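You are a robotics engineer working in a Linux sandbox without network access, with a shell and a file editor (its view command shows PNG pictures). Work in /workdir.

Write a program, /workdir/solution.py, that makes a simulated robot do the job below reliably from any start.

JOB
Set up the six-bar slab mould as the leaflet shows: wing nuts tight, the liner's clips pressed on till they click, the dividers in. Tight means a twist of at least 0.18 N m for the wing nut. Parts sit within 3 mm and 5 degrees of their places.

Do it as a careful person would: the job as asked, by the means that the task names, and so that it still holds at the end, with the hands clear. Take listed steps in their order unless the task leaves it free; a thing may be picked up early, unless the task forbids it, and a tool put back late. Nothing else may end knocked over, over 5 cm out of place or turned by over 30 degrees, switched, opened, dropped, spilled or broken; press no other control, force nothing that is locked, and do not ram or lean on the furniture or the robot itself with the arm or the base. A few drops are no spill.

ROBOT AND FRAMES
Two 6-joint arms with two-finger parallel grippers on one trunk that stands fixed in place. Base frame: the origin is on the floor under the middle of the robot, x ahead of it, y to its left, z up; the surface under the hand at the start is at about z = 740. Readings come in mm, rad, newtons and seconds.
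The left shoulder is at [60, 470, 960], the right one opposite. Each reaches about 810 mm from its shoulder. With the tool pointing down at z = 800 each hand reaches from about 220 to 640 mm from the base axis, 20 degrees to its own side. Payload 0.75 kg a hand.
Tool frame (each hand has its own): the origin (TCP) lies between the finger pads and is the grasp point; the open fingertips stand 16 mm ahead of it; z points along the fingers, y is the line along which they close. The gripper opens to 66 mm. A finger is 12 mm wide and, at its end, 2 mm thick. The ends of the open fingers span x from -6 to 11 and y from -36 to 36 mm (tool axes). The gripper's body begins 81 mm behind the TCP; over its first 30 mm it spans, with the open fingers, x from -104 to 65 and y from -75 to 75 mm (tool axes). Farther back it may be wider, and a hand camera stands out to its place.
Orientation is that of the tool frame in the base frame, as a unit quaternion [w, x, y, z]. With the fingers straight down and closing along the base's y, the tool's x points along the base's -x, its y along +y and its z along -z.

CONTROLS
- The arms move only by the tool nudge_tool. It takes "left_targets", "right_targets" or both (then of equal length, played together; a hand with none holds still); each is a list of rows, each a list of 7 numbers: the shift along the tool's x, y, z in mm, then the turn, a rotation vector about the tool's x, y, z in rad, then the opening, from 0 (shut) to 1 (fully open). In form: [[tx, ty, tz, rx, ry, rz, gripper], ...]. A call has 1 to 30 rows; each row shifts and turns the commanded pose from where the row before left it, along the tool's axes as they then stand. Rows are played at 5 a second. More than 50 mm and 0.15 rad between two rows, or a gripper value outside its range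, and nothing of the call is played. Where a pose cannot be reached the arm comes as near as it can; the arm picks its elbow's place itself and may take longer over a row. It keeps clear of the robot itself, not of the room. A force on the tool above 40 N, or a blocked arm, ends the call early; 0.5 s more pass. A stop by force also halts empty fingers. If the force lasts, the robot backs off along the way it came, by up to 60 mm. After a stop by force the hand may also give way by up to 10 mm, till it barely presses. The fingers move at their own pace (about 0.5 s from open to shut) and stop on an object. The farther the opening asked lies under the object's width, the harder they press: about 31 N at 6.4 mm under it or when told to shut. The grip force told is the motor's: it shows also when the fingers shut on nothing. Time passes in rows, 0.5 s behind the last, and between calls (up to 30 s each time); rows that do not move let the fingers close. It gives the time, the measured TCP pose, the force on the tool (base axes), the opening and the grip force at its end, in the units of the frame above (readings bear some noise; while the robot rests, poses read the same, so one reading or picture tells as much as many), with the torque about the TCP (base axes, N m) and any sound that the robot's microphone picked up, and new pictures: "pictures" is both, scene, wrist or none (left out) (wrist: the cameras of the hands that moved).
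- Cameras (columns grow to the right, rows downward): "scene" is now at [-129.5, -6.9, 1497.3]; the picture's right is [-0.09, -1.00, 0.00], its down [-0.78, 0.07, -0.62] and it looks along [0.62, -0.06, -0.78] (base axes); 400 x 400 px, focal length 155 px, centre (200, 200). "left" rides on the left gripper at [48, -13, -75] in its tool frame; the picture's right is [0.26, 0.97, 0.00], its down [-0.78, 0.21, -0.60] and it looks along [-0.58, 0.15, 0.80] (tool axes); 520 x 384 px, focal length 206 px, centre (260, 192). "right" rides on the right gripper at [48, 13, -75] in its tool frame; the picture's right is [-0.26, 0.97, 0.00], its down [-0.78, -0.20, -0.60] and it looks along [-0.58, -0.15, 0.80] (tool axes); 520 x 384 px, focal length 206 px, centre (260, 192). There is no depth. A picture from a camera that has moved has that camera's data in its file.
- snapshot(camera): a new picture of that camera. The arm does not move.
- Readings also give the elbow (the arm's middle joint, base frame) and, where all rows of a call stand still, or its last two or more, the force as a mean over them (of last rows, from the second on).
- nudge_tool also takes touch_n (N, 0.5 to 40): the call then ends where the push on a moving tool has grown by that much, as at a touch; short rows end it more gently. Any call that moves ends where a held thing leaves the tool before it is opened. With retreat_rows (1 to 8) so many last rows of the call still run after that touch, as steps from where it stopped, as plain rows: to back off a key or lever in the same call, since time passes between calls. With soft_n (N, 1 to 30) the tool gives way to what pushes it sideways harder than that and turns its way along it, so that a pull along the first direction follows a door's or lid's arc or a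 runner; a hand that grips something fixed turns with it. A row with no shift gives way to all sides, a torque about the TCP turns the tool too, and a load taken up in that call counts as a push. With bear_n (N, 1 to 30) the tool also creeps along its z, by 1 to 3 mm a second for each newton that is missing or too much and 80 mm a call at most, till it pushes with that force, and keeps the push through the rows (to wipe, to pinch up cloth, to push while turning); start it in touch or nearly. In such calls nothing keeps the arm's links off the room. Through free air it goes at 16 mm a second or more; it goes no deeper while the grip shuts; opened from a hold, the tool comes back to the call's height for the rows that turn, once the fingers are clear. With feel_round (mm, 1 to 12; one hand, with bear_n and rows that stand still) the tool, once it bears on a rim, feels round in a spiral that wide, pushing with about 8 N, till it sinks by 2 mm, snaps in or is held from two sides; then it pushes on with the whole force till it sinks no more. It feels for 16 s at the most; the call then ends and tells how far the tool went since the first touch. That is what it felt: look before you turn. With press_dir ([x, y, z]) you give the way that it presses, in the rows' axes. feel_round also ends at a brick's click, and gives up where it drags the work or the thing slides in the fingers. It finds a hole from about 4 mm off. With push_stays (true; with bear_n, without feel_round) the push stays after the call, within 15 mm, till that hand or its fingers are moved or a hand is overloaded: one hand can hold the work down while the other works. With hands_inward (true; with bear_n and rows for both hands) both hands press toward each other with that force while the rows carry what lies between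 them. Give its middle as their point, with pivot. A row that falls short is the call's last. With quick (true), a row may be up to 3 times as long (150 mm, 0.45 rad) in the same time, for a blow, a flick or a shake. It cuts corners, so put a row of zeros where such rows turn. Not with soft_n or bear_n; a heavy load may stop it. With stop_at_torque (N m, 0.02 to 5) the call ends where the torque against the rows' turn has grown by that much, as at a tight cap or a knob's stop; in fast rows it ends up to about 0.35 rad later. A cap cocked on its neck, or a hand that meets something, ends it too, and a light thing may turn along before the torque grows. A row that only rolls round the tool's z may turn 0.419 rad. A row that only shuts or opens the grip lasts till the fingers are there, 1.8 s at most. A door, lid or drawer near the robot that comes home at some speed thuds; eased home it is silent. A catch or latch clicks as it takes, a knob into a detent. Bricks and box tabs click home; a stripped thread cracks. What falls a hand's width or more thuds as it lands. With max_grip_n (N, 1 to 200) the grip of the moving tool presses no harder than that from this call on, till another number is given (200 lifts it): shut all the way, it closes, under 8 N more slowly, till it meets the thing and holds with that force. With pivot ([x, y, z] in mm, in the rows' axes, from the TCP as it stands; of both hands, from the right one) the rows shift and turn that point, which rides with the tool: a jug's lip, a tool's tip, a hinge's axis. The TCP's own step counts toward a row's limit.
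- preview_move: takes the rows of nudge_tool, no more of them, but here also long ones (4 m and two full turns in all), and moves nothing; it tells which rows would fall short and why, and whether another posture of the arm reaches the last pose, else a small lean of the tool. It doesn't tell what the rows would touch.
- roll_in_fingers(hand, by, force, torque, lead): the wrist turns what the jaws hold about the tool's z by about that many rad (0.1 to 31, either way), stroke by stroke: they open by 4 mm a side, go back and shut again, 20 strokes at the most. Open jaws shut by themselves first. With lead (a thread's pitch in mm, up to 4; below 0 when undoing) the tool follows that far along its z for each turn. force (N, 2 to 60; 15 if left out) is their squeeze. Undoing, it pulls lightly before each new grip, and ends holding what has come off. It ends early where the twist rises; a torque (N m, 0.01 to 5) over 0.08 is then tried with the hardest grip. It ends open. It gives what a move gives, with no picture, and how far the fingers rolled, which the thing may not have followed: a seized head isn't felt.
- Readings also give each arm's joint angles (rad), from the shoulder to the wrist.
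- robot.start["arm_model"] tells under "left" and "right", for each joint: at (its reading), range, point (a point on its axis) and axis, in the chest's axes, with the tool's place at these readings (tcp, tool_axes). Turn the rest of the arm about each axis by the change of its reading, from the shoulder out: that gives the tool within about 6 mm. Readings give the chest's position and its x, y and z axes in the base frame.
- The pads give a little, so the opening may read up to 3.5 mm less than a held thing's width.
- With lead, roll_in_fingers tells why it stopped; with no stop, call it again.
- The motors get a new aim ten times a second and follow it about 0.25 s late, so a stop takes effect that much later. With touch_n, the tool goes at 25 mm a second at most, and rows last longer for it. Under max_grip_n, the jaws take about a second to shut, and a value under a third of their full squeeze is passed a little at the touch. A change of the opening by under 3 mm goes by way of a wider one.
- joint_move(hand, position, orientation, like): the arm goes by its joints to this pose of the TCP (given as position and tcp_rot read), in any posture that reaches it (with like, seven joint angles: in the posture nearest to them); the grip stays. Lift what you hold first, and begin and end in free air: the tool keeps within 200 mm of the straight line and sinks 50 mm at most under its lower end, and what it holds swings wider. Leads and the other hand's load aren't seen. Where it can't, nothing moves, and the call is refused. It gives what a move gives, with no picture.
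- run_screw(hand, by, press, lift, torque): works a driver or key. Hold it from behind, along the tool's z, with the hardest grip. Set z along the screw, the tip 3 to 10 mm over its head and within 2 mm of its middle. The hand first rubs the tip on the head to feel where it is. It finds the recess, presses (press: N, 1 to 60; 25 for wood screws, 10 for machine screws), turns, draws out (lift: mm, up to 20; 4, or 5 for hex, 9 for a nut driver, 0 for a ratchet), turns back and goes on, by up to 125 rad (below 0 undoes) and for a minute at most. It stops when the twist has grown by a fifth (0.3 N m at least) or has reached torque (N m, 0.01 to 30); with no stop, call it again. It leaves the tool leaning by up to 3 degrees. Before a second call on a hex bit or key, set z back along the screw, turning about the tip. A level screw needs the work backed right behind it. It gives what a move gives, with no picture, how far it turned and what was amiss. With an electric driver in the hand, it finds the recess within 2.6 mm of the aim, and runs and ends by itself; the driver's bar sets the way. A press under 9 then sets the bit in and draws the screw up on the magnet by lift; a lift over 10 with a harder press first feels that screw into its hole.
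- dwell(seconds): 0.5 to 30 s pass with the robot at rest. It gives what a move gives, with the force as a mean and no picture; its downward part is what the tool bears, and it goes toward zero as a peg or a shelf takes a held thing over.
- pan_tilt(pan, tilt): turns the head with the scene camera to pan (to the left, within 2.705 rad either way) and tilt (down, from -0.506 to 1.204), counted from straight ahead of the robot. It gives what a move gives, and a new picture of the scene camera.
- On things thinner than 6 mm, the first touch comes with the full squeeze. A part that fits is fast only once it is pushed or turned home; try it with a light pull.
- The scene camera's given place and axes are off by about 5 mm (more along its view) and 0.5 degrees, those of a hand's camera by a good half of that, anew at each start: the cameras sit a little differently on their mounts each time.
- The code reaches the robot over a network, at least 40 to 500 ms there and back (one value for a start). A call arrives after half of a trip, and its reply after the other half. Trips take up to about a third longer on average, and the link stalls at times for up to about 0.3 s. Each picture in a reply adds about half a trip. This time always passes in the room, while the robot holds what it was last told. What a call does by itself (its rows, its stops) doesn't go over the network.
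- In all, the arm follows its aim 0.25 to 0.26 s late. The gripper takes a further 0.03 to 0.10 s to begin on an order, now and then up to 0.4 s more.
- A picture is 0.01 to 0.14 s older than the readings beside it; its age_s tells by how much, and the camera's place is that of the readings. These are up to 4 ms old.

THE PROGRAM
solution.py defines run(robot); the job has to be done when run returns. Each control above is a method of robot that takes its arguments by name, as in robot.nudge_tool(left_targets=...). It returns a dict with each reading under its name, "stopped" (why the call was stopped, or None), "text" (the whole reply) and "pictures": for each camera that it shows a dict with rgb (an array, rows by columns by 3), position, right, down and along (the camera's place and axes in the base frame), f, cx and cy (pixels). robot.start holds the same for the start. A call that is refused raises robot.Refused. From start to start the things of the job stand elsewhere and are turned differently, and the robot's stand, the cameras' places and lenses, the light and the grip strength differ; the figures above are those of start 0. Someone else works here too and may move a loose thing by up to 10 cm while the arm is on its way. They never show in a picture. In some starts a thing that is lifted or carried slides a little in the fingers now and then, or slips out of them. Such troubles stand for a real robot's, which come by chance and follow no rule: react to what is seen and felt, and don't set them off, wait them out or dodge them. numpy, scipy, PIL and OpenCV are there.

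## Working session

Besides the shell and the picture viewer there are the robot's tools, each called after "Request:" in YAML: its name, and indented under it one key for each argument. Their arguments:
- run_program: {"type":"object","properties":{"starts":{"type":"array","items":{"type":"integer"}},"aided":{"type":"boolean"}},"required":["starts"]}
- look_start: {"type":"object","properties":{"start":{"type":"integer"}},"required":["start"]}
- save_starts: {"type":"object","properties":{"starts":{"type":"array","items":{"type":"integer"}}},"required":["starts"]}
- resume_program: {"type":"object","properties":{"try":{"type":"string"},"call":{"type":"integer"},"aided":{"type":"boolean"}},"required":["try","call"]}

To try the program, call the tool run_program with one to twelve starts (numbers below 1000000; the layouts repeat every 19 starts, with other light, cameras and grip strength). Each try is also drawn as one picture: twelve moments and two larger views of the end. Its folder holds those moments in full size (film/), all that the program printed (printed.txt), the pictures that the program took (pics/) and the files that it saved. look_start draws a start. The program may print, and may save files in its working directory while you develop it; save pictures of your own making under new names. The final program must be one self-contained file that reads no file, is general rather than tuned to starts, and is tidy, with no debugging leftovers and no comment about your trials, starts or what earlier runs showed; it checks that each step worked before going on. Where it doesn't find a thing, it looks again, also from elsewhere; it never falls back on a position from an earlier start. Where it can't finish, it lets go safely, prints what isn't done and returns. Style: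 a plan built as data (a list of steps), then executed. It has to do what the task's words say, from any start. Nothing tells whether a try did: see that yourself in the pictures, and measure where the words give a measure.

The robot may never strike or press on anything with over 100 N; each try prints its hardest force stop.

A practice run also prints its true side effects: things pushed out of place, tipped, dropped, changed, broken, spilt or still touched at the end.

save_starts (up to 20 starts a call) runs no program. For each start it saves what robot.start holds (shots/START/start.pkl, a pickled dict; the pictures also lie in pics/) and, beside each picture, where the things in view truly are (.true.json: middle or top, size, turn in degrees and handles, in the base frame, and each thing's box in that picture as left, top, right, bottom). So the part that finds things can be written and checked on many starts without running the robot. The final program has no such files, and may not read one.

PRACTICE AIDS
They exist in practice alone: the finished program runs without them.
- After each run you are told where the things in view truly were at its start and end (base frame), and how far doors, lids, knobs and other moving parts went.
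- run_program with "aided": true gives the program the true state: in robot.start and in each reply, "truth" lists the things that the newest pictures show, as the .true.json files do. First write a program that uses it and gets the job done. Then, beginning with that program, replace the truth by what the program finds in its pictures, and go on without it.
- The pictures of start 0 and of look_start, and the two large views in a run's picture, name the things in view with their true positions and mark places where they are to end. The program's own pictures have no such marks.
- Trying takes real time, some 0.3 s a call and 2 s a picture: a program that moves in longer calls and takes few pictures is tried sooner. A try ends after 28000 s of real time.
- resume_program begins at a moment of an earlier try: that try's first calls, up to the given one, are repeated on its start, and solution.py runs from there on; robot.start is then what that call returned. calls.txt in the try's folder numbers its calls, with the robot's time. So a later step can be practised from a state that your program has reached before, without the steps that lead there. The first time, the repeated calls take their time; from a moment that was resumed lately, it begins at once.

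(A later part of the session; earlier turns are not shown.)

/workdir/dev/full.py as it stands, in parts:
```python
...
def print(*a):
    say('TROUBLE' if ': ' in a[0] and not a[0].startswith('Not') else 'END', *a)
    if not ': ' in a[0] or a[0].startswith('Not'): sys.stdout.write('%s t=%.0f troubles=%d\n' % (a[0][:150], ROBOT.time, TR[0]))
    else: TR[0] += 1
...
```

```bash
cd /workdir && cat src/j_job.py && cat src/h_plan.py
```

```text
# ---------------------------------------------------------------- the job

@dataclass(eq=False)
class Step:
    """Something to do. For a part it tells the place on the base: x, y, z and turn; see Seat for `entry` and `early`."""
    name: str
    action: callable
    kind: Kind = None
    place: tuple = None
    entry: float = 0.0
    early: float = 0.0
    guide: Kind = None  # the seated part that it goes into, if that has play on the base


FAR, NEAR, LEFT, RIGHT = 1, -1, 1, -1
CORNERS = {'near left': (NEAR, LEFT), 'near right': (NEAR, RIGHT), 'far left': (FAR, LEFT), 'far right': (FAR, RIGHT)}
CLIP_X, CLIP_Y, DIVIDER_FOOT = 71.5, 62.0, BASE_TOP + LINER_FLOOR
ATTEMPTS = 8

PLAN = [
    Step('find the parts', Fitter.find_parts),
    Step('put on the far long wall', Fitter.insert, LONG_WALL, (FAR * STUD_X, 0, BASE_TOP, 90), 70, 55),
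    Step('put on the near long wall', Fitter.insert, LONG_WALL, (NEAR * STUD_X, 0, BASE_TOP, -90), 70, 55),
    Step('put in the right end wall', Fitter.insert, END_WALL, (0, RIGHT * GROOVE_Y, BASE_TOP, 0), 62, 30),
    Step('put in the left end wall', Fitter.insert, END_WALL, (0, LEFT * GROOVE_Y, BASE_TOP, 0), 62, 30),
    *[Step('%s the %s wing nut' % (verb, corner), action, NUT, (x * STUD_X, y * STUD_Y, WALL_TOP, None), 8, 7)
      for corner, (x, y) in CORNERS.items() for verb, action in (('start', Fitter.start_nut), ('tighten', Fitter.tighten))],
    Step('put in the liner', Fitter.insert, LINER, (0, 0, BASE_TOP, 90), 62, 35),
    *[Step('press on the %s clip' % corner, Fitter.clip_on, CLIP, (x * CLIP_X, y * CLIP_Y, WALL_TOP - 15.5, 90), 15.5)
      for corner, (x, y) in reversed(CORNERS.items())],
    Step('put in the long divider', Fitter.insert, LONG_DIVIDER, (0, 0, DIVIDER_FOOT, 90), 58, 20, LINER),
    Step('put in the left short divider', Fitter.insert, SHORT_DIVIDER, (0, LEFT * 30, DIVIDER_FOOT, 0), 58, 20, LONG_DIVIDER),
    Step('put in the right short divider', Fitter.insert, SHORT_DIVIDER, (0, RIGHT * 30, DIVIDER_FOOT, 0), 58, 20, LONG_DIVIDER),
    Step('check the mould', Fitter.review),
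]


def run(robot):
    fitter = Fitter(robot)
    results, attempts = {}, Counter()

    def undone():
        return [step for step in PLAN if step not in results or results[step] and not results[step].seated]

    while undone() and attempts[undone()[0]] < ATTEMPTS:
        step = undone()[0]
        attempts[step] += 1
        try:
            results[step] = step.action(fitter, step)
        except (Trouble, robot.Refused, ValueError) as trouble:
            print('%s: %s' % (step.name, trouble))
            fitter.recover(anew=attempts[step] % 2 == 0)
    fitter.stand_back()
    print('Not done: %s.' % ', '.join(step.name for step in undone()) if undone() else 'The mould is set up.')


# ---------------------------------------------------------------- choosing grasps

@dataclass(eq=False)
class Grasp:
    pose: np.ndarray  # of the tool, in the part's axes
    width: float
    cost: float
    firm: bool = True  # whether it is good for seating the part, not just for carrying it
    push: float = 0.0  # how hard the fingers bear on the table as they shut
    other: 'Grasp' = None  # what it has become if the fingers stop at that other width
    rough: bool = False  # whether the part may turn as the fingers shut

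    @property
    def opening(self):
        return min(self.width + (8 if self.rough else 14), FULL_OPENING)

    def holds(self, opening):
        return (2 if self.rough else max(self.width - 3.7, self.width / 3)) < opening < self.width + 2


def pinches(tip, yaw, width, leans, cost=0.0, beyond=0.0, **options):
    """Grasps from above, the fingers reaching down to `tip`; the jaws close along y turned by yaw, and lean about it.
    The more they lean, the more of `beyond` they reach past it."""
    return [Grasp(shift(*tip) @ turn(2, yaw + flip) @ shift(-beyond * np.sin(lean * DEGREE), 0, 5 * abs(np.sin(lean * DEGREE)))
                  @ turn(1, np.pi + lean * DEGREE) @ shift(z=-16), width, cost + (lean / 40) ** 2, **options)
            for lean in leans for flip in (0, np.pi)]


def plate_grasps(places, height, width, cost_per_mm):
    return [grasp for x in places for grasp in pinches((x, 0, height), 0, width, range(-60, 61, 15), abs(x) * cost_per_mm)]


def across_grasps(places, height, thickness, reach, firm=True):
    """Grasps over the whole height of a plate, from either face, with the fingertips `reach` past its middle."""
    return [Grasp(shift(x, -reach * s, height / 2) @ turn(0, s * np.pi / 2) @ turn(1, slant * DEGREE) @ turn(2, flip)
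                  @ shift(z=-16), height, 2 + abs(x) / 15 + (slant / 30) ** 2 + 12 / thickness, firm, 4.0 * (thickness < 6))
            for x, s, slant, flip in product(places, BOTH, (-30, -15, 0, 15, 30), (0, np.pi))]


def round_grasps(centre, axes, width, cost):
    """Grasps for carrying only, from all round the line along which the jaws close: the y of `axes`."""
    return [Grasp(shift(*centre) @ axes @ turn(2, flip) @ turn(1, angle * DEGREE) @ shift(z=past - 16), width, cost + 6 / past, False)
            for angle, flip, past in product(range(0, 360, 10), (0, np.pi), (2.5, 4.5, 7))]


def scoops(pose):
    """Grasps from wing tip to wing tip of a nut that lies on its side, with the fingers' lower corners on the table.
    Where one wing is lower than the other, the finger may pass over it and pinch the raised one."""
    (x, y, _), rolled = apply(pose, (0, 0, 12.5)), pose[2, 0]
    tilt = np.clip(rolled / 3, -0.06, 0.06)
    corner = inverse(pose) @ shift(x, y, ground(x, y) + 0.5 + 24 * abs(tilt)) @ turn(2, heading(pose)) @ turn(1, -tilt)
    grasps = []
    for s, size in product(BOTH, range(0, 56, 4)):
        for lean, edge in ((size, 5), (-size, -6)):
            tool = (corner @ turn(2, s * np.pi / 2) @ shift(x=edge * np.exp(-size / 13))
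                    @ turn(1, np.pi + lean * DEGREE) @ shift(x=edge, z=-16))
            grasps.append(Grasp(tool, 34, 1 + (size / 40) ** 2 + (size * rolled / 5) ** 2, False, 4.0,
                                Grasp(shift(x=11.9 * np.sign(rolled)) @ tool, 12, 0, False)))
    return grasps


def snatches(part):
    """Rough grasps from any side, to get a small part out of a tight spot."""
    points, grasps = apply(part.pose, part.kind.shape.points), []
    for yaw in np.arange(0, 180, 15) * DEGREE:
        across = turn(2, yaw)[:3, 1]
        extent = (points - part.middle) @ across
        tip = np.r_[(part.middle + across * (extent.max() + extent.min()) / 2)[:2], points[:, 2].min() + 2]
        grasps += pinches(tip, yaw, np.ptp(extent), range(-60, 61, 10), np.ptp(extent) / 10, 4.0, firm=False, push=2.0, rough=True)
    return [replace(grasp, pose=inverse(part.pose) @ grasp.pose) for grasp in grasps]


def list_grasps(kind):
    if kind is LONG_WALL:
        return plate_grasps((-45, -25, 0, 25, 45), 40, 18, 1 / 15) + across_grasps((-30, -15, 0, 15, 30), 62, 18, 5)
    if kind is END_WALL:
        return plate_grasps((-55, -30, -15, 0, 15, 30, 55), 42, 12, 1 / 30) + across_grasps((-35, 0, 35), 62, 12, 4, False)
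    if kind is LONG_DIVIDER:
        return plate_grasps((-55, -12, 0, 12, 55), 38, 3, 1 / 50) + across_grasps((-55, 0, 55), 56, 3, 1, False)
    if kind is SHORT_DIVIDER:
        return plate_grasps((-35, -20, 20, 35), 38, 3, 1 / 50) + across_grasps((-30, 30), 56, 3, 1, False)
    if kind is LINER:
        leans = range(-45, 46, 15)
        sides = [pinches((x, s * 62, 43), 0, 4, leans, abs(x) / 20) for x in (-25, 0, 25) for s in BOTH]
        ends = [pinches((s * 92, y, 43), np.pi / 2, 4, leans, 4) for y in (-16, 16) for s in BOTH]
        return sum(sides + ends, [])
    if kind is CLIP:
        grasps = (pinches((0, 0, 20.5), np.pi / 2, 31.5, (-60, -56, -52, -46, -38, -30, -15, 0, 15, 30))
                  + pinches((0, 0, 20), 0, 28, (-45, -30, -15, 0, 15, 30), 0.5))
        for grasp in grasps:  # its length and its width look alike
            grasp.other = Grasp(turn(2, np.pi / 2) @ grasp.pose, 59.5 - grasp.width, 0)
        return grasps + round_grasps((0, 0, 21), turn(2, np.pi / 2), 31.5, 2) + round_grasps((0, 0, 21), np.eye(4), 28, 2)
    wings = [grasp for s in BOTH for grasp in pinches((s * 13, 0, 9.5), 0, 2.6, range(-45, 46, 15), 2, firm=False)]
    return (pinches((0, 0, 1.5), 0, 12.6, (-40, -30, -20, -10, 0, 10, 20, 30), beyond=6.5, push=2.0) + wings
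            + round_grasps((0, 0, 12.5), turn(2, np.pi / 2), 35, 3))


@lru_cache(maxsize=None)
def grasps_of(kind):
    """The grasps of a kind of part in which only the fingers touch it."""
    def touches(grasp):
        body = np.vstack([solid.skin(12) for solid in hand_shape(0, 0).solids[6:]])
        return depth_outside(kind.shape, apply(grasp.pose, body)).min() < 4
    return [grasp for grasp in list_grasps(kind) if not touches(grasp)]


TWIST_LEANS = (-46, -42, -36, -30, -20, -10, 0, 10, 20, 30, 36, 42, 46)
TWIST_GRASPS = [grasp for off in (-1, 0, 1) for grasp in  # of a nut on its stud: on the hub, or from wing tip to wing tip
                pinches((0, 0, 2.2), 25 * off * DEGREE, 12.6, TWIST_LEANS, 0.2 * abs(off), 7.0)
                + pinches((0, 0, 4.0), (90 + 7 * off) * DEGREE, 35, TWIST_LEANS, 0.3 + 0.6 * abs(off), 7.0, firm=False)]
TWIST_STEP = 5 * DEGREE


@dataclass
class Seat:
    """Where a part is to go: it comes down from `entry` above a goal, and may be let go up to `early` above it.
    The hand must be able to turn it there by `twist` either way."""
    goals: list
    entry: float
    early: float
    twist: float = 0.0


@dataclass
class Move:
    """An arm with a grasp on a part that is at a pose; the part may be let go `early` mm above it."""
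    arm: Arm
    grasp: Grasp
    pose: np.ndarray
    cost: float
    early: float = 0.0

    @property
    def tool(self):
        return self.pose @ self.grasp.pose


BACK_OFF = shift(z=-45)
SHOVE = 30.0


def come_to_rest(pose):
    """What becomes of a part that is let go on the board."""
    return settled(pose, 0.0) if pose[2, 2] > 0.75 else pose


def cheapest(moves, count=1):
    return sorted(moves, key=lambda move: move.cost)[:count]


class Planner:
    """Finds how a part gets to its seat: directly, by setting it down for a new grasp, or from hand to hand."""

    def __init__(self, world, part, shunned=()):
        self.world, self.part, self.shunned = world, part, shunned
        self.terrain, self.grasps = Terrain(world, [part]), grasps_of(part.kind)
        self.leeway = 2.5 * bool(part.holder)  # a real grasp may reach a little deeper than the planned one
        if part.kind is NUT and part.pose[2, 2] < 0.5 and not part.holder:
            self.grasps = self.grasps + scoops(part.pose)

    def reach(self, arm, tools, lift, twisted=()):
        """The cost of working at tool poses, which includes backing off from them, lifting and twisting."""
        joints, cost = arm.solve(tools)
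        for near in (tools @ BACK_OFF, shift(z=lift) @ tools, *twisted):
            there, more = arm.solve(near, joints)
            cost = cost + 0.3 * more + np.where(np.abs(there - joints).max(-1) < 0.8, 0, np.inf)
        return cost

    def crowding(self, arm, tool, opening):
        """The cost of having little room round the hand: infinite where there is none."""
        tools = np.array([tool @ shift(z=-back) for back in (0, 15, 45)])
        for margin, cost in ((2, 0.0), (1, 4.0)):
            if self.terrain.hand_clearance(arm, tools, opening, margin).min() > -self.leeway:
                return cost
        return np.inf

    def candidates(self, arm, grasps, poses, lift, twist=0.0):
        """Moves that are within reach, the cheapest first; obstacles are not yet regarded."""
        holds, places = np.array([grasp.pose for grasp in grasps]), np.reshape(poses, (-1, 1, 4, 4))
        cost = self.reach(arm, places @ holds, lift, [places @ turn(2, s * twist) @ holds for s in BOTH if twist])
        cost += [grasp.cost + 3 * self.shunned.count(grasp) for grasp in grasps]
        order = np.argsort(cost, axis=None)[:np.isfinite(cost).sum()]
        return [Move(arm, grasps[j], poses[i], cost[i, j]) for i, j in zip(*np.unravel_index(order, cost.shape))]

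    def picks(self, grasps):
        moves = [move for arm in self.world.arms for move in self.candidates(arm, grasps, [self.part.pose], 40)]
        for move in moves:
            move.cost += self.crowding(move.arm, shift(z=move.grasp.push / 2) @ move.tool, move.grasp.opening)
        return [move for move in moves if np.isfinite(move.cost)]

    def placings(self, seat, arms, grasps):
        """For each arm, grasp and goal the best move that seats the part."""
        found, grasps = {}, [grasp for grasp in grasps if grasp.firm]
        for arm, early in product(arms if grasps else (), np.linspace(0, seat.early, int(seat.early / 5) + 1)):
            for goal_number, goal in enumerate(seat.goals):
                for move in self.candidates(arm, grasps, [shift(z=early) @ goal], seat.entry + 8 - early, seat.twist):
                    key, cost = (arm.name, goal_number, move.grasp), move.cost + early / 25 + 40 * norm(goal[:2, 2])
                    least = found[key].cost if key in found else np.inf
                    if cost < least - 0.5:
                        cost += self.crowding(arm, move.tool, min(move.grasp.width + 8, FULL_OPENING))
                        if cost < least:
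                            found[key] = Move(arm, move.grasp, goal, cost, early)
        return list(found.values())

    def free_spots(self, rests=None):
        """Poses on the board in which the part would be free: in the given rests, else upright or about to tip so."""
        kind = self.part.kind
        xs, ys = (np.arange(kind.shape.low[i] - 3, kind.shape.high[i] + 5, 4) for i in (0, 1))
        foot = np.column_stack(grid(xs, ys, [10.5]))
        poses = np.array([shift(x, y) @ turn(2, yaw * DEGREE) for x, y, yaw in zip(*grid(
            (-128, -100, -70, -20, 20, 60), np.arange(-210, 400, 35), np.arange(0, 360, 30)))])
        points = apply(poses, foot)
        poses = poses[(self.terrain.clearance(points, 2) > 0) & (points[..., 0].min(1) > -152)]
        if rests is None:
            angles = (0, -14, 14, -26, 26) if kind.small and self.part.pose[2, 2] < 0.5 else (0,)
            rests = [kind.resting(turn(0, angle * DEGREE)) for angle in angles]
        return (poses[:, None] @ np.array(rests)).reshape(-1, 4, 4)

    def by_table(self, takes, placings, rests=None):
        """The best (cost, take, setting down, placing) with a new grasp on the board in between."""
        spots, best, legs = self.free_spots(rests), [], []
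        for ends, poses in ((takes, spots), (placings, np.array([come_to_rest(spot) for spot in spots]).reshape(-1, 4, 4))):
            costs = np.array([self.reach(end.arm, poses @ end.grasp.pose, 40) + end.cost for end in ends])
            for end, cost in zip(ends, costs):
                lowest = apply(poses @ end.grasp.pose, end.arm.shape(end.grasp.opening).points)[..., 2].min(1)
                cost += np.where(lowest > -self.leeway * (ends is takes), 20 * (1 - poses[:, 2, 2]), np.inf)
            legs.append((ends, poses, costs))
        for spot in np.argsort(sum(costs.min(0) for _, _, costs in legs))[:60]:
            chosen = [next(((costs[i, spot], ends[i]) for i in np.argsort(costs[:, spot])[:12] if np.isfinite(costs[i, spot])
                            and self.crowding(ends[i].arm, poses[spot] @ ends[i].grasp.pose, ends[i].grasp.opening) < 9), None)
                      for ends, poses, costs in legs]
            if all(chosen):
                (first, take), (second, placing) = chosen
                best.append((first + second + 4, take, Move(take.arm, take.grasp, spots[spot], 0), placing))
                if len(best) > 5:
                    break
        return min(best, key=lambda way: way[0], default=None)

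    def aside(self, takes):
        """The best way to move a nut that lies on its side to where a hand has room to set it upright."""
        rest = NUT.resting(turn(0, np.copysign(118, self.part.pose[2, 1]) * DEGREE))
        grasps = sorted(scoops(rest), key=lambda grasp: grasp.pose[2, 2])[:6]
        return self.by_table(takes, [Move(arm, grasp, rest, 10 + 30 * (1 + grasp.pose[2, 2]))
                                     for arm, grasp in product(self.world.arms, grasps)], [rest])

    def parking(self):
        """The best move that sets the held part down on a free spot: upright if possible, else as it is held."""
        arm, as_held = self.part.holder, [self.part.kind.resting(frame(self.part.pose[:3, :3]))]
        for rests, height in ((None, 0), (as_held, 0), (as_held, 8))[bool(arm.grasp and arm.grasp.rough):]:
            spots = shift(z=height) @ self.free_spots(rests)
            for move in self.candidates(arm, [Grasp(inverse(self.part.place), arm.opening, 0)], spots, 40)[:200]:
                if self.crowding(arm, move.tool, move.grasp.opening) < 9:
                    return move
        return None

    def press(self, spot):
        """The best move that puts the tips of shut fingers on a spot, their breadth across its x if possible."""
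        pokes = [grasp for yaw in range(0, 180, 30) for grasp in pinches(
            (0, 0, 0), yaw * DEGREE, 0, range(-60, 61, 10), abs(yaw - 90) / 45)]
        moves = cheapest([move for arm in self.world.arms for move in self.candidates(arm, pokes, [spot], 40)], 100)
        return next((move for move in moves if self.crowding(move.arm, shift(z=5) @ move.tool, 0) < 9), None)

    def twisting(self, arm, holds):
        """For grasps of the nut on its stud: the arm's postures as it does the nut up, and how many it can reach."""
        path, able = [arm.solve(self.part.pose @ holds)[0]], []
        for steps in range(66):
            joints, cost = arm.solve(self.part.pose @ turn(2, -steps * TWIST_STEP) @ holds, path[-1])
            able.append((cost < 2.2) & (np.abs(joints - path[-1]).max(-1) < 0.33))
            path.append(joints)
        return np.array(path[1:]), np.cumprod(able, 0).sum(0)

    def twist(self, gently, whim):
        """The best move from which a hand can do up the nut on its stud, and through how many postures it can go.
        To do it `gently` the wing tips serve only in need, and for short strokes. Costs vary by up to `whim`."""
        holds, options = np.array([grasp.pose for grasp in TWIST_GRASPS]), []
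        for arm in self.world.arms:
            paths, counts = self.twisting(arm, holds)
            costs = 0.3 * self.reach(arm, self.part.pose @ holds, 0, [self.part.pose @ turn(2, TWIST_STEP / 2) @ holds])
            costs += effort(paths[0] - arm.joints) / 2000 + whim * RANDOM.random(len(holds))
            for grasp, cost, path, count in zip(TWIST_GRASPS, costs + [grasp.cost for grasp in TWIST_GRASPS], paths.swapaxes(0, 1), counts):
                if gently and not grasp.firm:
                    cost, count = cost + 2, min(count, 6)
                if count > 3 and np.isfinite(cost):
                    options.append((cost - 6 * np.log(count), Move(arm, grasp, self.part.pose, cost), path[:count]))
        least, best = np.inf, (None, 0)
        for bound, move, path in sorted(options, key=lambda option: option[0]):
            if bound < least:
                tools = shift(z=2) @ move.arm.tool(path)
                count = np.cumprod(self.terrain.hand_clearance(move.arm, tools, move.grasp.opening, 1) > 0).sum()
                if count > 3 and move.cost - 6 * np.log(count) < least:
                    least, best = move.cost - 6 * np.log(count), (move, count)
        return best

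    def shove(self):
        """The best stroke (arm, tool poses, shift of the part) of shut fingers that gives the part more room."""
        points, middle, strokes = apply(self.part.pose, self.part.kind.shape.points), self.part.middle, []
        floor, ways = points[:, 2].min(), turn(2, np.arange(0, 360, 30) * DEGREE)
        foot = np.c_[points[:, :2], np.full(len(points), floor + 2.5)]
        around = foot[:, None, None] + ways[:, :3, 0] * np.array([10, 20, 35])[:, None, None]
        pokes = [grasp for yaw in range(0, 180, 30) for grasp in pinches((0, 0, 0), yaw * DEGREE, 0, range(-45, 46, 15))]
        for way in ways:
            push = SHOVE * way[:3, 0]
            room = np.mean(self.terrain.clearance((around + push)[..., None, :], 0) > 0)
            start = np.r_[middle[:2], floor] - (((middle - points) @ way[:3, 0]).max() + 7) * way[:3, 0]
            step_up = max(-self.terrain.clearance(start[None], 2) - 10, 0)
            if step_up < (11 if self.part.kind.small else 17) and self.terrain.clearance(foot + push, 0) > 0 and (middle + push)[0] > min(middle[0] - 1, -120):
                stops = [frame(way[:3, :3], start + offset) for offset in ((step_up + 3.5) * Z, 0.4 * push + 1.5 * Z, 1.3 * push + 1.5 * Z)]
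                for move in cheapest([move for arm in self.world.arms for move in self.candidates(arm, pokes, stops[:1], 40)], 80):
                    tools = [stop @ move.grasp.pose for stop in stops]
                    cost = move.cost + self.crowding(move.arm, tools[0], 0) + self.crowding(move.arm, shift(z=2) @ tools[-1], 0)
                    cost = cost / 50 - room + 0.1 * way[0, 0] * (middle[0] > 100) + RANDOM.uniform(0, 0.05)
                    strokes += [(cost, move.arm, tools, push)] if np.isfinite(cost) else []
        return min(strokes, key=lambda stroke: stroke[0])[1:] if strokes else None

    def by_air(self, takes, placings):
        """The best (cost, take, passing on, placing) with the other hand taking over in the air."""
        if all(take.arm is placing.arm for take, placing in product(takes, placings)):
            return None
        middle = np.mean([arm.base[:3, 3] for arm in self.world.arms], 0)
        poses = np.array([shift(middle[0] + x, middle[1] + y, 150) @ turn(2, yaw * DEGREE) @ turn(0, tilt * DEGREE)
                          for x, y, yaw, tilt in zip(*grid((300, 380), (-100, 0, 100), range(0, 360, 30), (-50, -30, 0, 30, 50)))])
        poses = np.concatenate([poses @ twin for twin in self.part.kind.twins if twin[2, 2] * self.part.pose[2, 2] > -0.5])
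        costs = [np.float32([self.reach(end.arm, poses @ end.grasp.pose, 10) + end.cost for end in ends])
                 for ends in (takes, placings)]
        total = costs[0][:, None] + (costs[1] + np.float32(3 - 3 * np.abs(poses[:, 2, 2])))
        total[np.equal.outer([end.arm.side for end in takes], [end.arm.side for end in placings])] = np.inf
        best = total.min(2)
        for i, j in zip(*np.unravel_index(np.argsort(best, axis=None)[:min(1500, np.isfinite(best).sum())], best.shape)):
            if self.side_by_side(takes[i].grasp, placings[j].grasp):
                for k in np.argsort(total[i, j])[:3]:
                    if np.isfinite(total[i, j, k]) and self.arms_clear(poses[k], takes[i], placings[j]):
                        return total[i, j, k] + 6, takes[i], Move(placings[j].arm, placings[j].grasp, poses[k], 0), placings[j]
        return None

    def relays(self, placings):
        """Holds of the other arm from which the part can be passed on for one of the best placings."""
        return [Move(self.world.other(move.arm), grasp, move.pose, move.cost + grasp.cost + 8)
                for move in cheapest(placings, 3) for grasp in cheapest(self.grasps, 70) if self.side_by_side(grasp, move.grasp)]

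    def arms_clear(self, pose, *moves):
        """Whether both arms can hold the part at this pose."""
        clouds = [move.arm.cloud(move.arm.solve(pose @ move.grasp.pose)[0]) for move in moves]
        return min(self.terrain.clearance(cloud, 2) for cloud in clouds) > 5 and all(
            cKDTree(a).query(b[-len(FOREARM_SKIN):])[0].min() > 50 for a, b in (clouds, clouds[::-1]))

    @staticmethod
    def side_by_side(first, second):
        """Whether two hands can hold a part with these grasps at once."""
        between = inverse(first.pose) @ second.pose
        if norm(between[:3, 3]) < 25:
            return False
        points = hand_shape(round(second.opening), 0).skin(10)
        points = np.vstack([apply(between @ shift(z=-back), points) for back in (0, 40)])
        return np.isinf(hand_tree(round(first.opening)).query(points, distance_upper_bound=12)[0]).all()

    def regrasps(self, takes, placings):
        """The best ways with one new grasp in between."""
        ways = [self.part.kind in (END_WALL, LINER, NUT, CLIP) and self.by_table(takes, placings),
                not self.part.kind.small and self.by_air(takes, placings)]
        return list(filter(None, ways))

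    def last_resorts(self, takes, placings):
        """Ways that only get the part into a better position, from which a new way has to be found."""
        if self.part.kind.small:
            ways = [self.part.kind is NUT and self.part.pose[2, 2] < 0.5 and self.aside(takes)]
        else:
            ways = [self.by_air(takes, self.relays(placings)), self.part.kind is LONG_WALL and self.by_table(takes, placings)]
        return list(filter(None, ways))

    def way(self, seat):
        """(cost, take, stop on the way or None, placing); `take` is the present grasp if the part is in a hand."""
        part, placings = self.part, self.placings(seat, self.world.arms, self.grasps)
        if part.holder:
            firm = bool(part.holder.grasp and part.holder.grasp.firm)
            takes = [Move(part.holder, Grasp(inverse(part.place), part.holder.opening, 0, firm), part.pose, 0)]
            direct = [(takes[0], move) for move in self.placings(seat, [part.holder], [takes[0].grasp])]
        else:
            takes = self.picks(self.grasps)
            direct = [(take, move) for take, move in product(takes, placings) if take.arm is move.arm and take.grasp is move.grasp]
        ways = [(take.cost + move.cost, take, None, move) for take, move in direct]
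        if takes and placings and min((way[0] for way in ways), default=np.inf) > cheapest(placings)[0].cost + 7:
            placings = list({(move.arm.side, move.grasp): move for move in cheapest(placings, None)[::-1]}.values())
            ways += self.regrasps(cheapest(takes, 80), cheapest(placings, 40))
            ways = ways or self.regrasps(cheapest(takes, 120), placings) or self.last_resorts(cheapest(takes, 80), placings)
        return min(ways, key=lambda way: way[0], default=None)


@lru_cache(maxsize=None)
def hand_tree(opening):
    return cKDTree(hand_shape(opening, 0).skin(5))
```

```bash
cd /workdir && cat > skip.txt <<'E'
{None:{'cap':1000,'give':4},
178:{'cap':900,'give':4,'skip':(5,6,7,8,9,10,11,12,14,15,16,17,21)},
171:{'cap':900,'give':4,'skip':(5,6,7,8,9,10,11,12,14,15,16,17,21),'drop':{19:0.85}},
173:{'cap':900,'give':4,'skip':(5,6,7,8,9,10,11,12,14,15,16,17,21),'drop':{18:0.25}},
185:{'cap':900,'give':4,'skip':(5,6,7,8,9,10,11,12,14,15,16,17,21),'drop':{20:0.85}},
181:{'cap':900,'give':4,'skip':(5,6,7,8,9,10,11,12,14,15,16,17,21)},
175:{'cap':900,'give':4,'skip':(6,7,8,9,10,11,12,15,16,17,20,21),'drop':{5:(15,124,100),18:0.3}},
}
E
python3 -c "
for s in (178,171,173,185,181,175): print(s,s%19)"; python3 build.py full; cat src/i_skills.py | head -330
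```

```text
178 7
171 0
173 2
185 14
181 10
175 4


# ---------------------------------------------------------------- handling parts

IN_FINGERS = spread((1.5, 0.3, 1.5), (1.0, 1.5, 0.7))  # of a part just grasped, in the tool's axes
SLIPPED = spread((3.0, 0.1, 3.0), (0.3, 4.0, 0.3))
NUDGED = spread((5, 5, 1), (2, 2, 6))
SETTLING, JAMMED, SLID = spread((1, 1, 1.5), 0.7), spread((0.5, 0.5, 6), (2, 2, 0.5)), spread((0.5, 4, 3), 2)
SEATED, ON_STUD = spread((0.8, 0.8, 0.1), (0.1, 0.1, 0.4)), spread((0.5, 0.5, 0.3), (0.5, 0.5, 10))
FREE_RUNNING, TIGHT = 0.2, 0.5  # twists in N m as they read, with up to 0.2 of the joints' friction
START_TWIST = 20 * DEGREE
CLIP_SKEWS = [shift(z=17) @ turn(2, yaw * DEGREE) @ turn(0, tilt * DEGREE) @ shift(z=-17)  # they lengthen the arm's reach
              for yaw, tilt in ((0, 0), (3, 3), (-3, -3), (4.5, 6), (-4.5, -6), (5.5, 10), (-5.5, -10))]
PITCH, MAX_STROKES = 1.0, 60
TWIST_OPENING, TWIST_STANDOFF = 50.0, shift(z=-30)


def foot_points(kind, pose):
    """The corners of the face of a part's box that is lowest in this pose, in the part's axes."""
    corners = np.array(list(product(*zip(kind.shape.low, kind.shape.high))))
    return corners[np.argsort(apply(pose, corners)[:, 2])[:4]]


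def within_half_turn(angle):
    """The smallest turn that makes a wing nut look as this one does."""
    return (angle + np.pi / 2) % np.pi - np.pi / 2


class Handler(Finder):
    """Takes parts, carries them and lets them go."""

    def __init__(self, robot):
        super().__init__(robot)
        self.shunned = []  # grasps that have failed

    def glide(self, arm, tools, step=20.0, **options):
        return self.play(arm, self.straight(arm, tools, step), **options)

    def go_near(self, arm, tool, standoff, grip=None, look=False):
        """Travels to a standoff from which the hand can go straight to a tool pose; an idle hand near that makes way."""
        joints, other = arm.solve(tool)[0], self.world.other(arm)
        if not other.held and not self.apart(arm.cloud(joints), cKDTree(other.cloud(other.joints)), 50):
            self.park(other)
        return self.travel(arm, arm.solve(standoff, joints)[0], grip=grip, look=look)

    def standoff(self, arm, tool, opening):
        """A free pose behind a tool pose, and the widest opening that has room there: it gives the camera the best view."""
        terrain, poses = Terrain(self.world), [tool @ BACK_OFF @ shift(z=-more) for more in (0, 20, 45)]
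        pose = next((pose for pose in poses if terrain.clearance(apply(pose, arm.shape(opening).skin(5)), 1) > 0), poses[0])
        return pose, FULL_OPENING if terrain.clearance(apply(pose, arm.shape(FULL_OPENING).skin(5)), 2) > 0 else opening

    def line_up(self, part, move):
        """Brings the open fingers before a part, and makes sure by sight that it is there."""
        arm, grasp, sightings = move.arm, move.grasp, part.sightings
        before = shift(z=-4 - min(part.kind.shape.radius, 24))
        if not part.holder:
            part.slack = about_middle(part.kind, part.pose, NUDGED)
        for _ in range(2):
            tool = part.pose @ grasp.pose
            self.go_near(arm, tool, *self.standoff(arm, tool, grasp.opening), look=True)
            if part.sightings > sightings or part.holder:
                break
            self.circle(part.middle, (150, 200) if part.kind.small else (220, 280), 35, 2)
            note('second look', part.kind.name, part.sightings - sightings)
            if part.sightings == sightings:
                self.world.lose(part)
                raise Trouble('the %s is not where it was' % part.kind.name)
        for _ in range(4):
            self.glide(arm, [part.pose @ grasp.pose @ before], grip=grasp.opening, look=True)
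            miss = to_vector(inverse(part.pose @ grasp.pose) @ arm.tool())
            if abs(miss[1]) + 8 * norm(miss[3:]) < (grasp.opening - grasp.width) / 2 - 0.8 and abs(miss[0]) < 3:
                break

    def close_on(self, part, move):
        """Shuts the fingers on a part that stands somewhere or is held by the other hand."""
        arm, grasp = move.arm, move.grasp
        self.line_up(part, move)
        part.inspected = bool(part.holder)
        self.glide(arm, [part.pose @ grasp.pose], step=8, push=grasp.push, rest=1)
        miss = to_vector(inverse(arm.tool()) @ part.pose @ grasp.pose)
        if abs(miss[2]) > 6:
            raise Trouble('the fingers do not get round the %s' % part.kind.name)
        self.play(arm, [None], grip=0, rest=2)
        note('took', part.kind.name, np.degrees([np.arccos(part.pose[2, 2]), np.arcsin(part.pose[2, 0])]).round(), arm.name, 'w', grasp.width, arm.opening, grasp.firm, 'lean', np.degrees(np.arccos(-arm.tool()[2, 2])), miss[:3])
        grasp = min(filter(None, (grasp, grasp.other)), key=lambda grasp: abs(grasp.width - 0.9 - arm.opening))
        if not grasp.holds(arm.opening):
            self.let_go(arm, move.grasp.opening)
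            raise Trouble('the fingers missed the %s' % part.kind.name)
        place = from_vector(miss * (1, 0, 1, 0, 1, 0)) @ inverse(grasp.pose)
        self.world.put(part, arm.tool() @ place, in_part_axes(IN_FINGERS, place), arm)
        arm.grasp, part.inspected, part.slack = grasp, True, in_part_axes(2 * SLIPPED, place)

    def take(self, part, move):
        """Grasps a part and lifts it, or has the other hand let it go."""
        arm, giver = move.arm, part.holder
        self.shunned.append(move.grasp)
        self.close_on(part, move)
        part.refusals = 0
        if giver:
            self.let_go(giver, min(giver.opening + 20, FULL_OPENING))
            self.look(arm)
        else:
            self.glide(arm, [shift(z=rise) @ arm.tool() for rise in (6, 40)], look=True)
        self.shunned.pop()
        if part.misses:
            note('held not seen', part.kind.name)

    def snatch(self, part):
        """Lifts a small part out of a tight spot and lays it where there is more room; tells whether it could."""
        moves = Planner(self.world, part).picks(snatches(part)) if part.kind.small else []
        if moves:
            move = min(moves, key=lambda move: move.cost + RANDOM.uniform(0, 2))
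            note('snatch', part.kind.name, part.middle, move.grasp.width, move.tool[:3, 2])
            self.take(part, move)
            self.put_away(move.arm)
        return bool(moves)

    def shove(self, part):
        """Pushes a part that cannot be grasped to where there is more room; tells whether it could."""
        stroke = Planner(self.world, part).shove()
        if stroke:
            arm, tools, push = stroke
            note('shove', part.kind.name, part.middle, push)
            self.go_near(arm, tools[0], shift(z=30) @ tools[0], grip=0, look=True)
            self.glide(arm, tools + [frame(None, 35 * Z - 0.2 * push) @ tools[-1]], step=6)
            self.world.put(part, frame(None, push) @ part.pose, about_middle(part.kind, part.pose, NUDGED))
            self.world.jolt()
            part.inspected = False
        return bool(stroke)

    def withdraw(self, arm):
        """Gets a hand, with what it holds, out from among things."""
        if not arm.held and Terrain(self.world).clearance(arm.cloud(arm.joints, 8), 2) < 10:
            self.let_go(arm, min(max(arm.opening, arm.grip) + 6, FULL_OPENING))
        self.rise(arm)

    def put_away(self, arm):
        """Sets the held part down on a free spot, to be looked for and grasped anew."""
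        part = arm.held
        move = Planner(self.world, part).parking()
        if move:
            self.set_down(move)
            self.world.lose(part)

    def stand_back(self):
        for arm in self.world.arms:
            with suppress(Trouble, self.robot.Refused):
                if arm.held:
                    self.put_away(arm)
                self.park(arm)

    def let_go(self, arm, opening):
        """Opens the fingers and backs away, rising as it does so if something stands behind the hand."""
        self.play(arm, [None], grip=opening, rest=1)
        tool, terrain = arm.tool(), Terrain(self.world)
        ends = [shift(z=rise) @ tool @ shift(z=-back) for back, rise in ((45, 0), (35, 12), (28, 25))]
        end = max(ends, key=lambda end: min(terrain.hand_clearance(arm, end, opening, 2), 5))
        self.glide(arm, [tool @ shift(z=-8), end])

    def release(self, arm, covariance):
        """Takes the strain off the held part, opens the fingers and backs away."""
        part = arm.held
        self.play(arm, [arm.joints], push=6 * (part.kind is CLIP and self.clicked), rest=1)
        self.world.put(part, part.pose, covariance)
        self.let_go(arm, min(arm.opening + 10, FULL_OPENING))

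    def set_down(self, move):
        arm, part = move.arm, move.arm.held
        tool = move.pose @ inverse(part.place)
        self.go_near(arm, tool, shift(z=35) @ tool, look=True)
        tool = move.pose @ inverse(part.place)
        self.glide(arm, [shift(z=8) @ tool, shift(z=-1.5) @ tool], step=8, rest=1)
        self.release(arm, spread((1.5, 1.5, 0.3), (0.5, 0.5, 3)))
        part.place, part.inspected = come_to_rest(part.pose), False

    def hand_over(self, part, move):
        giver = part.holder
        tool = move.pose @ inverse(part.place)
        self.go_near(giver, tool, tool, look=True)
        self.take(part, move)

    def watch(self, arm, target, later):
        """Brings the other hand's camera to see a point from the side, clear of this arm's `later` tool poses."""
        other, terrain = self.world.other(arm), Terrain(self.world)
        joints, cost, directions = self.viewpoints(other, target, (170, 220, 270, 320))
        distances = norm(other.tool(joints)[:, :3, 3] - target)
        cost += 4 * np.abs(directions @ unit(arm.camera()[:3, 3] - target)) + 3 * directions[:, 2] + distances / 40
        body = cKDTree(arm.cloud(np.array([arm.joints] + self.straight(arm, later, 30))).reshape(-1, 3))
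        hand = cKDTree(apply(arm.tool(), arm.shape().skin(12)))
        for index in np.argsort(cost)[:1200]:
            sight = target + np.outer(np.arange(30, 160, 10), directions[index])
            if terrain.clearance(sight, 0) > 0 and self.apart(sight, hand, 18):
                cloud = other.cloud(joints[index], 12, FULL_OPENING)
                if terrain.clearance(cloud, 2) > 12 and self.apart(cloud, body, 45):
                    stops = self.route(other, joints[index])
                    if stops:
                        with suppress(Trouble, self.robot.Refused):
                            self.follow(other, stops, grip=FULL_OPENING, look=True)
                            return other
        return None


class Fitter(Handler):
    """Fits parts into the mould. The methods that carry out a step return its part."""

    def __init__(self, robot):
        super().__init__(robot)
        self.eyes = []  # the hands whose cameras are on the work, its holder first
        self.begin()

    def begin(self):
        """Starts afresh from where the pictures so far put the board."""
        self.world = World(self.robot.start, find_board(self.pictures))
        self.world.read(self.reply)
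        self.base = self.guide = self.world.add(BASE, shift(BASE_X), spread((0.7, 0.7, 0.05), (0.02, 0.02, 0.3)))
        self.base.goal, self.base.seated = np.eye(4), True

    def mould(self):
        """The pose of the base, as the part has it that guides the present one."""
        return settled(self.guide.pose @ inverse(self.guide.goal), 0.0)

    def recover(self, anew):
        """After a trouble: frees the hands, puts away what they hold if so told, and looks for what is missing."""
        self.world.jolt()
        self.eyes = []
        for arm in 2 * self.world.arms:
            with suppress(Trouble, self.robot.Refused):
                self.withdraw(arm)
        with suppress(Trouble, self.robot.Refused):
            for arm in self.world.arms:
                if arm.held and (not arm.grasp or anew and arm.held.kind not in (LONG_DIVIDER, SHORT_DIVIDER)):
                    self.shunned.append(arm.grasp)
                    self.put_away(arm)
            self.seek_missing()

    def seek_missing(self):
        while self.world.missing:
            part = self.world.missing[-1]
            in_seat = [] if part.goal is None else [shift(z=height) @ self.mould() @ part.goal for height in (0, 7)]
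            self.seek(part, in_seat + [part.pose])
            self.world.missing.pop()

    def find_parts(self, _):
        for arm in self.world.arms:
            self.park(arm)
        self.pictures.append(self.robot.snapshot(camera='scene')['pictures']['scene'])
        self.begin()
        note('board', inverse(self.world.arms[0].base @ inverse(self.world.arms[0].shoulder))[:2, 3] - BOARDS[layout()])
        self.explore()

    def seat_of(self, step):
        *origin, yaw = step.place
        place = self.mould() @ shift(*origin)
        if yaw is None:
            return Seat([place @ turn(2, angle * DEGREE) for angle in range(0, 360, 15)], step.entry, step.early, START_TWIST)
        skews = CLIP_SKEWS if step.kind is CLIP else [np.eye(4)]
        return Seat([place @ skew @ turn(2, yaw * DEGREE) @ twin for skew in skews for twin in step.kind.twins], step.entry, step.early)

    def loose(self, step):
        return [part for part in self.world.parts if part.kind is step.kind and not part.seated]

    def bring(self, step):
        """Gets a part for a step into a hand that can seat it; returns that hand's move."""
        for _ in range(15):
            held = [arm.held for arm in self.world.arms if arm.held]
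            seat = apply(self.seat_of(step).goals[0], step.kind.shape.centre)
            stuck = [part for part in self.loose(step) if norm(part.middle - seat) < 40]
            parts = held or stuck or self.loose(step)
            ways = [(Planner(self.world, part, self.shunned).way(self.seat_of(step)), part) for part in parts]
            way, part = min(ways, key=lambda way: way[0][0] if way[0] else 1e3 + way[1].inspected, default=(None, None))
            if part and part.kind.small and not part.inspected:
                self.inspect(part)
            elif not way:
                if part and not held and (self.snatch(part) or self.shove(part)):
                    self.seek_missing()
                    continue
                if not held:
                    self.explore()
                raise Trouble('no %s can be brought to its place' % step.kind.name)
            else:
                _, take, stop, placing = way
                if not part.holder:
                    self.take(part, take)
                    if stuck:
                        self.withdraw(take.arm)
                elif not stop:
                    return placing
                elif stop.arm is part.holder:
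                    self.set_down(stop)
                else:
                    self.hand_over(part, stop)
        raise Trouble('the %s does not get into the right hand' % step.kind.name)

    def misfit(self, part):
        """How far each corner of a part's foot is from its place."""
        goal = self.mould() @ part.goal
        points = foot_points(part.kind, goal)
        return apply(part.pose, points) - apply(goal, points)

    def over_goal(self, arm, height):
        """The tool pose that holds the part `height` above its place."""
        return shift(z=height) @ self.mould() @ arm.held.goal @ inverse(arm.held.place)

    def align(self, height, tolerance):
        """Brings the held part to a height over its place, by sight."""
        arm = self.eyes[0]
        for _ in range(3):
            self.glide(arm, [self.over_goal(arm, height)], look=True)
            for watcher in self.eyes[1:]:
                self.look(watcher)
            misfit = self.misfit(arm.held) - height * Z
            if np.abs(misfit[:, :2]).max() < tolerance:
                break
        note('align', misfit.mean(0), np.abs(misfit).max(0), arm.held.misses)
        if np.abs(misfit).max() > 12:
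            self.shunned.append(arm.grasp)
            arm.grasp = None
            raise Trouble('the %s does not hold still in the fingers' % arm.held.kind.name)

    def stir(self, arm, height, radius):
        """Rubs the held part round on what bears it, so that it drops into its seat."""
        part, phases = arm.held, np.arange(1, 23) * 0.85
        swing = np.minimum(radius / part.kind.shape.radius, 2 * DEGREE)
        goal, tools = shift(z=height) @ self.mould() @ part.goal, []
        for size, phase in zip(np.minimum(0.4 + phases / 12, 1), phases):
            tools.append(shift(*size * radius * np.array([np.cos(phase), np.sin(phase)])) @ goal
                         @ turn(2, size * swing * np.sin(0.62 * phase)) @ inverse(part.place))
        self.glide(arm, tools + [self.over_goal(arm, height)], rest=1)

    def depth(self, part):
```

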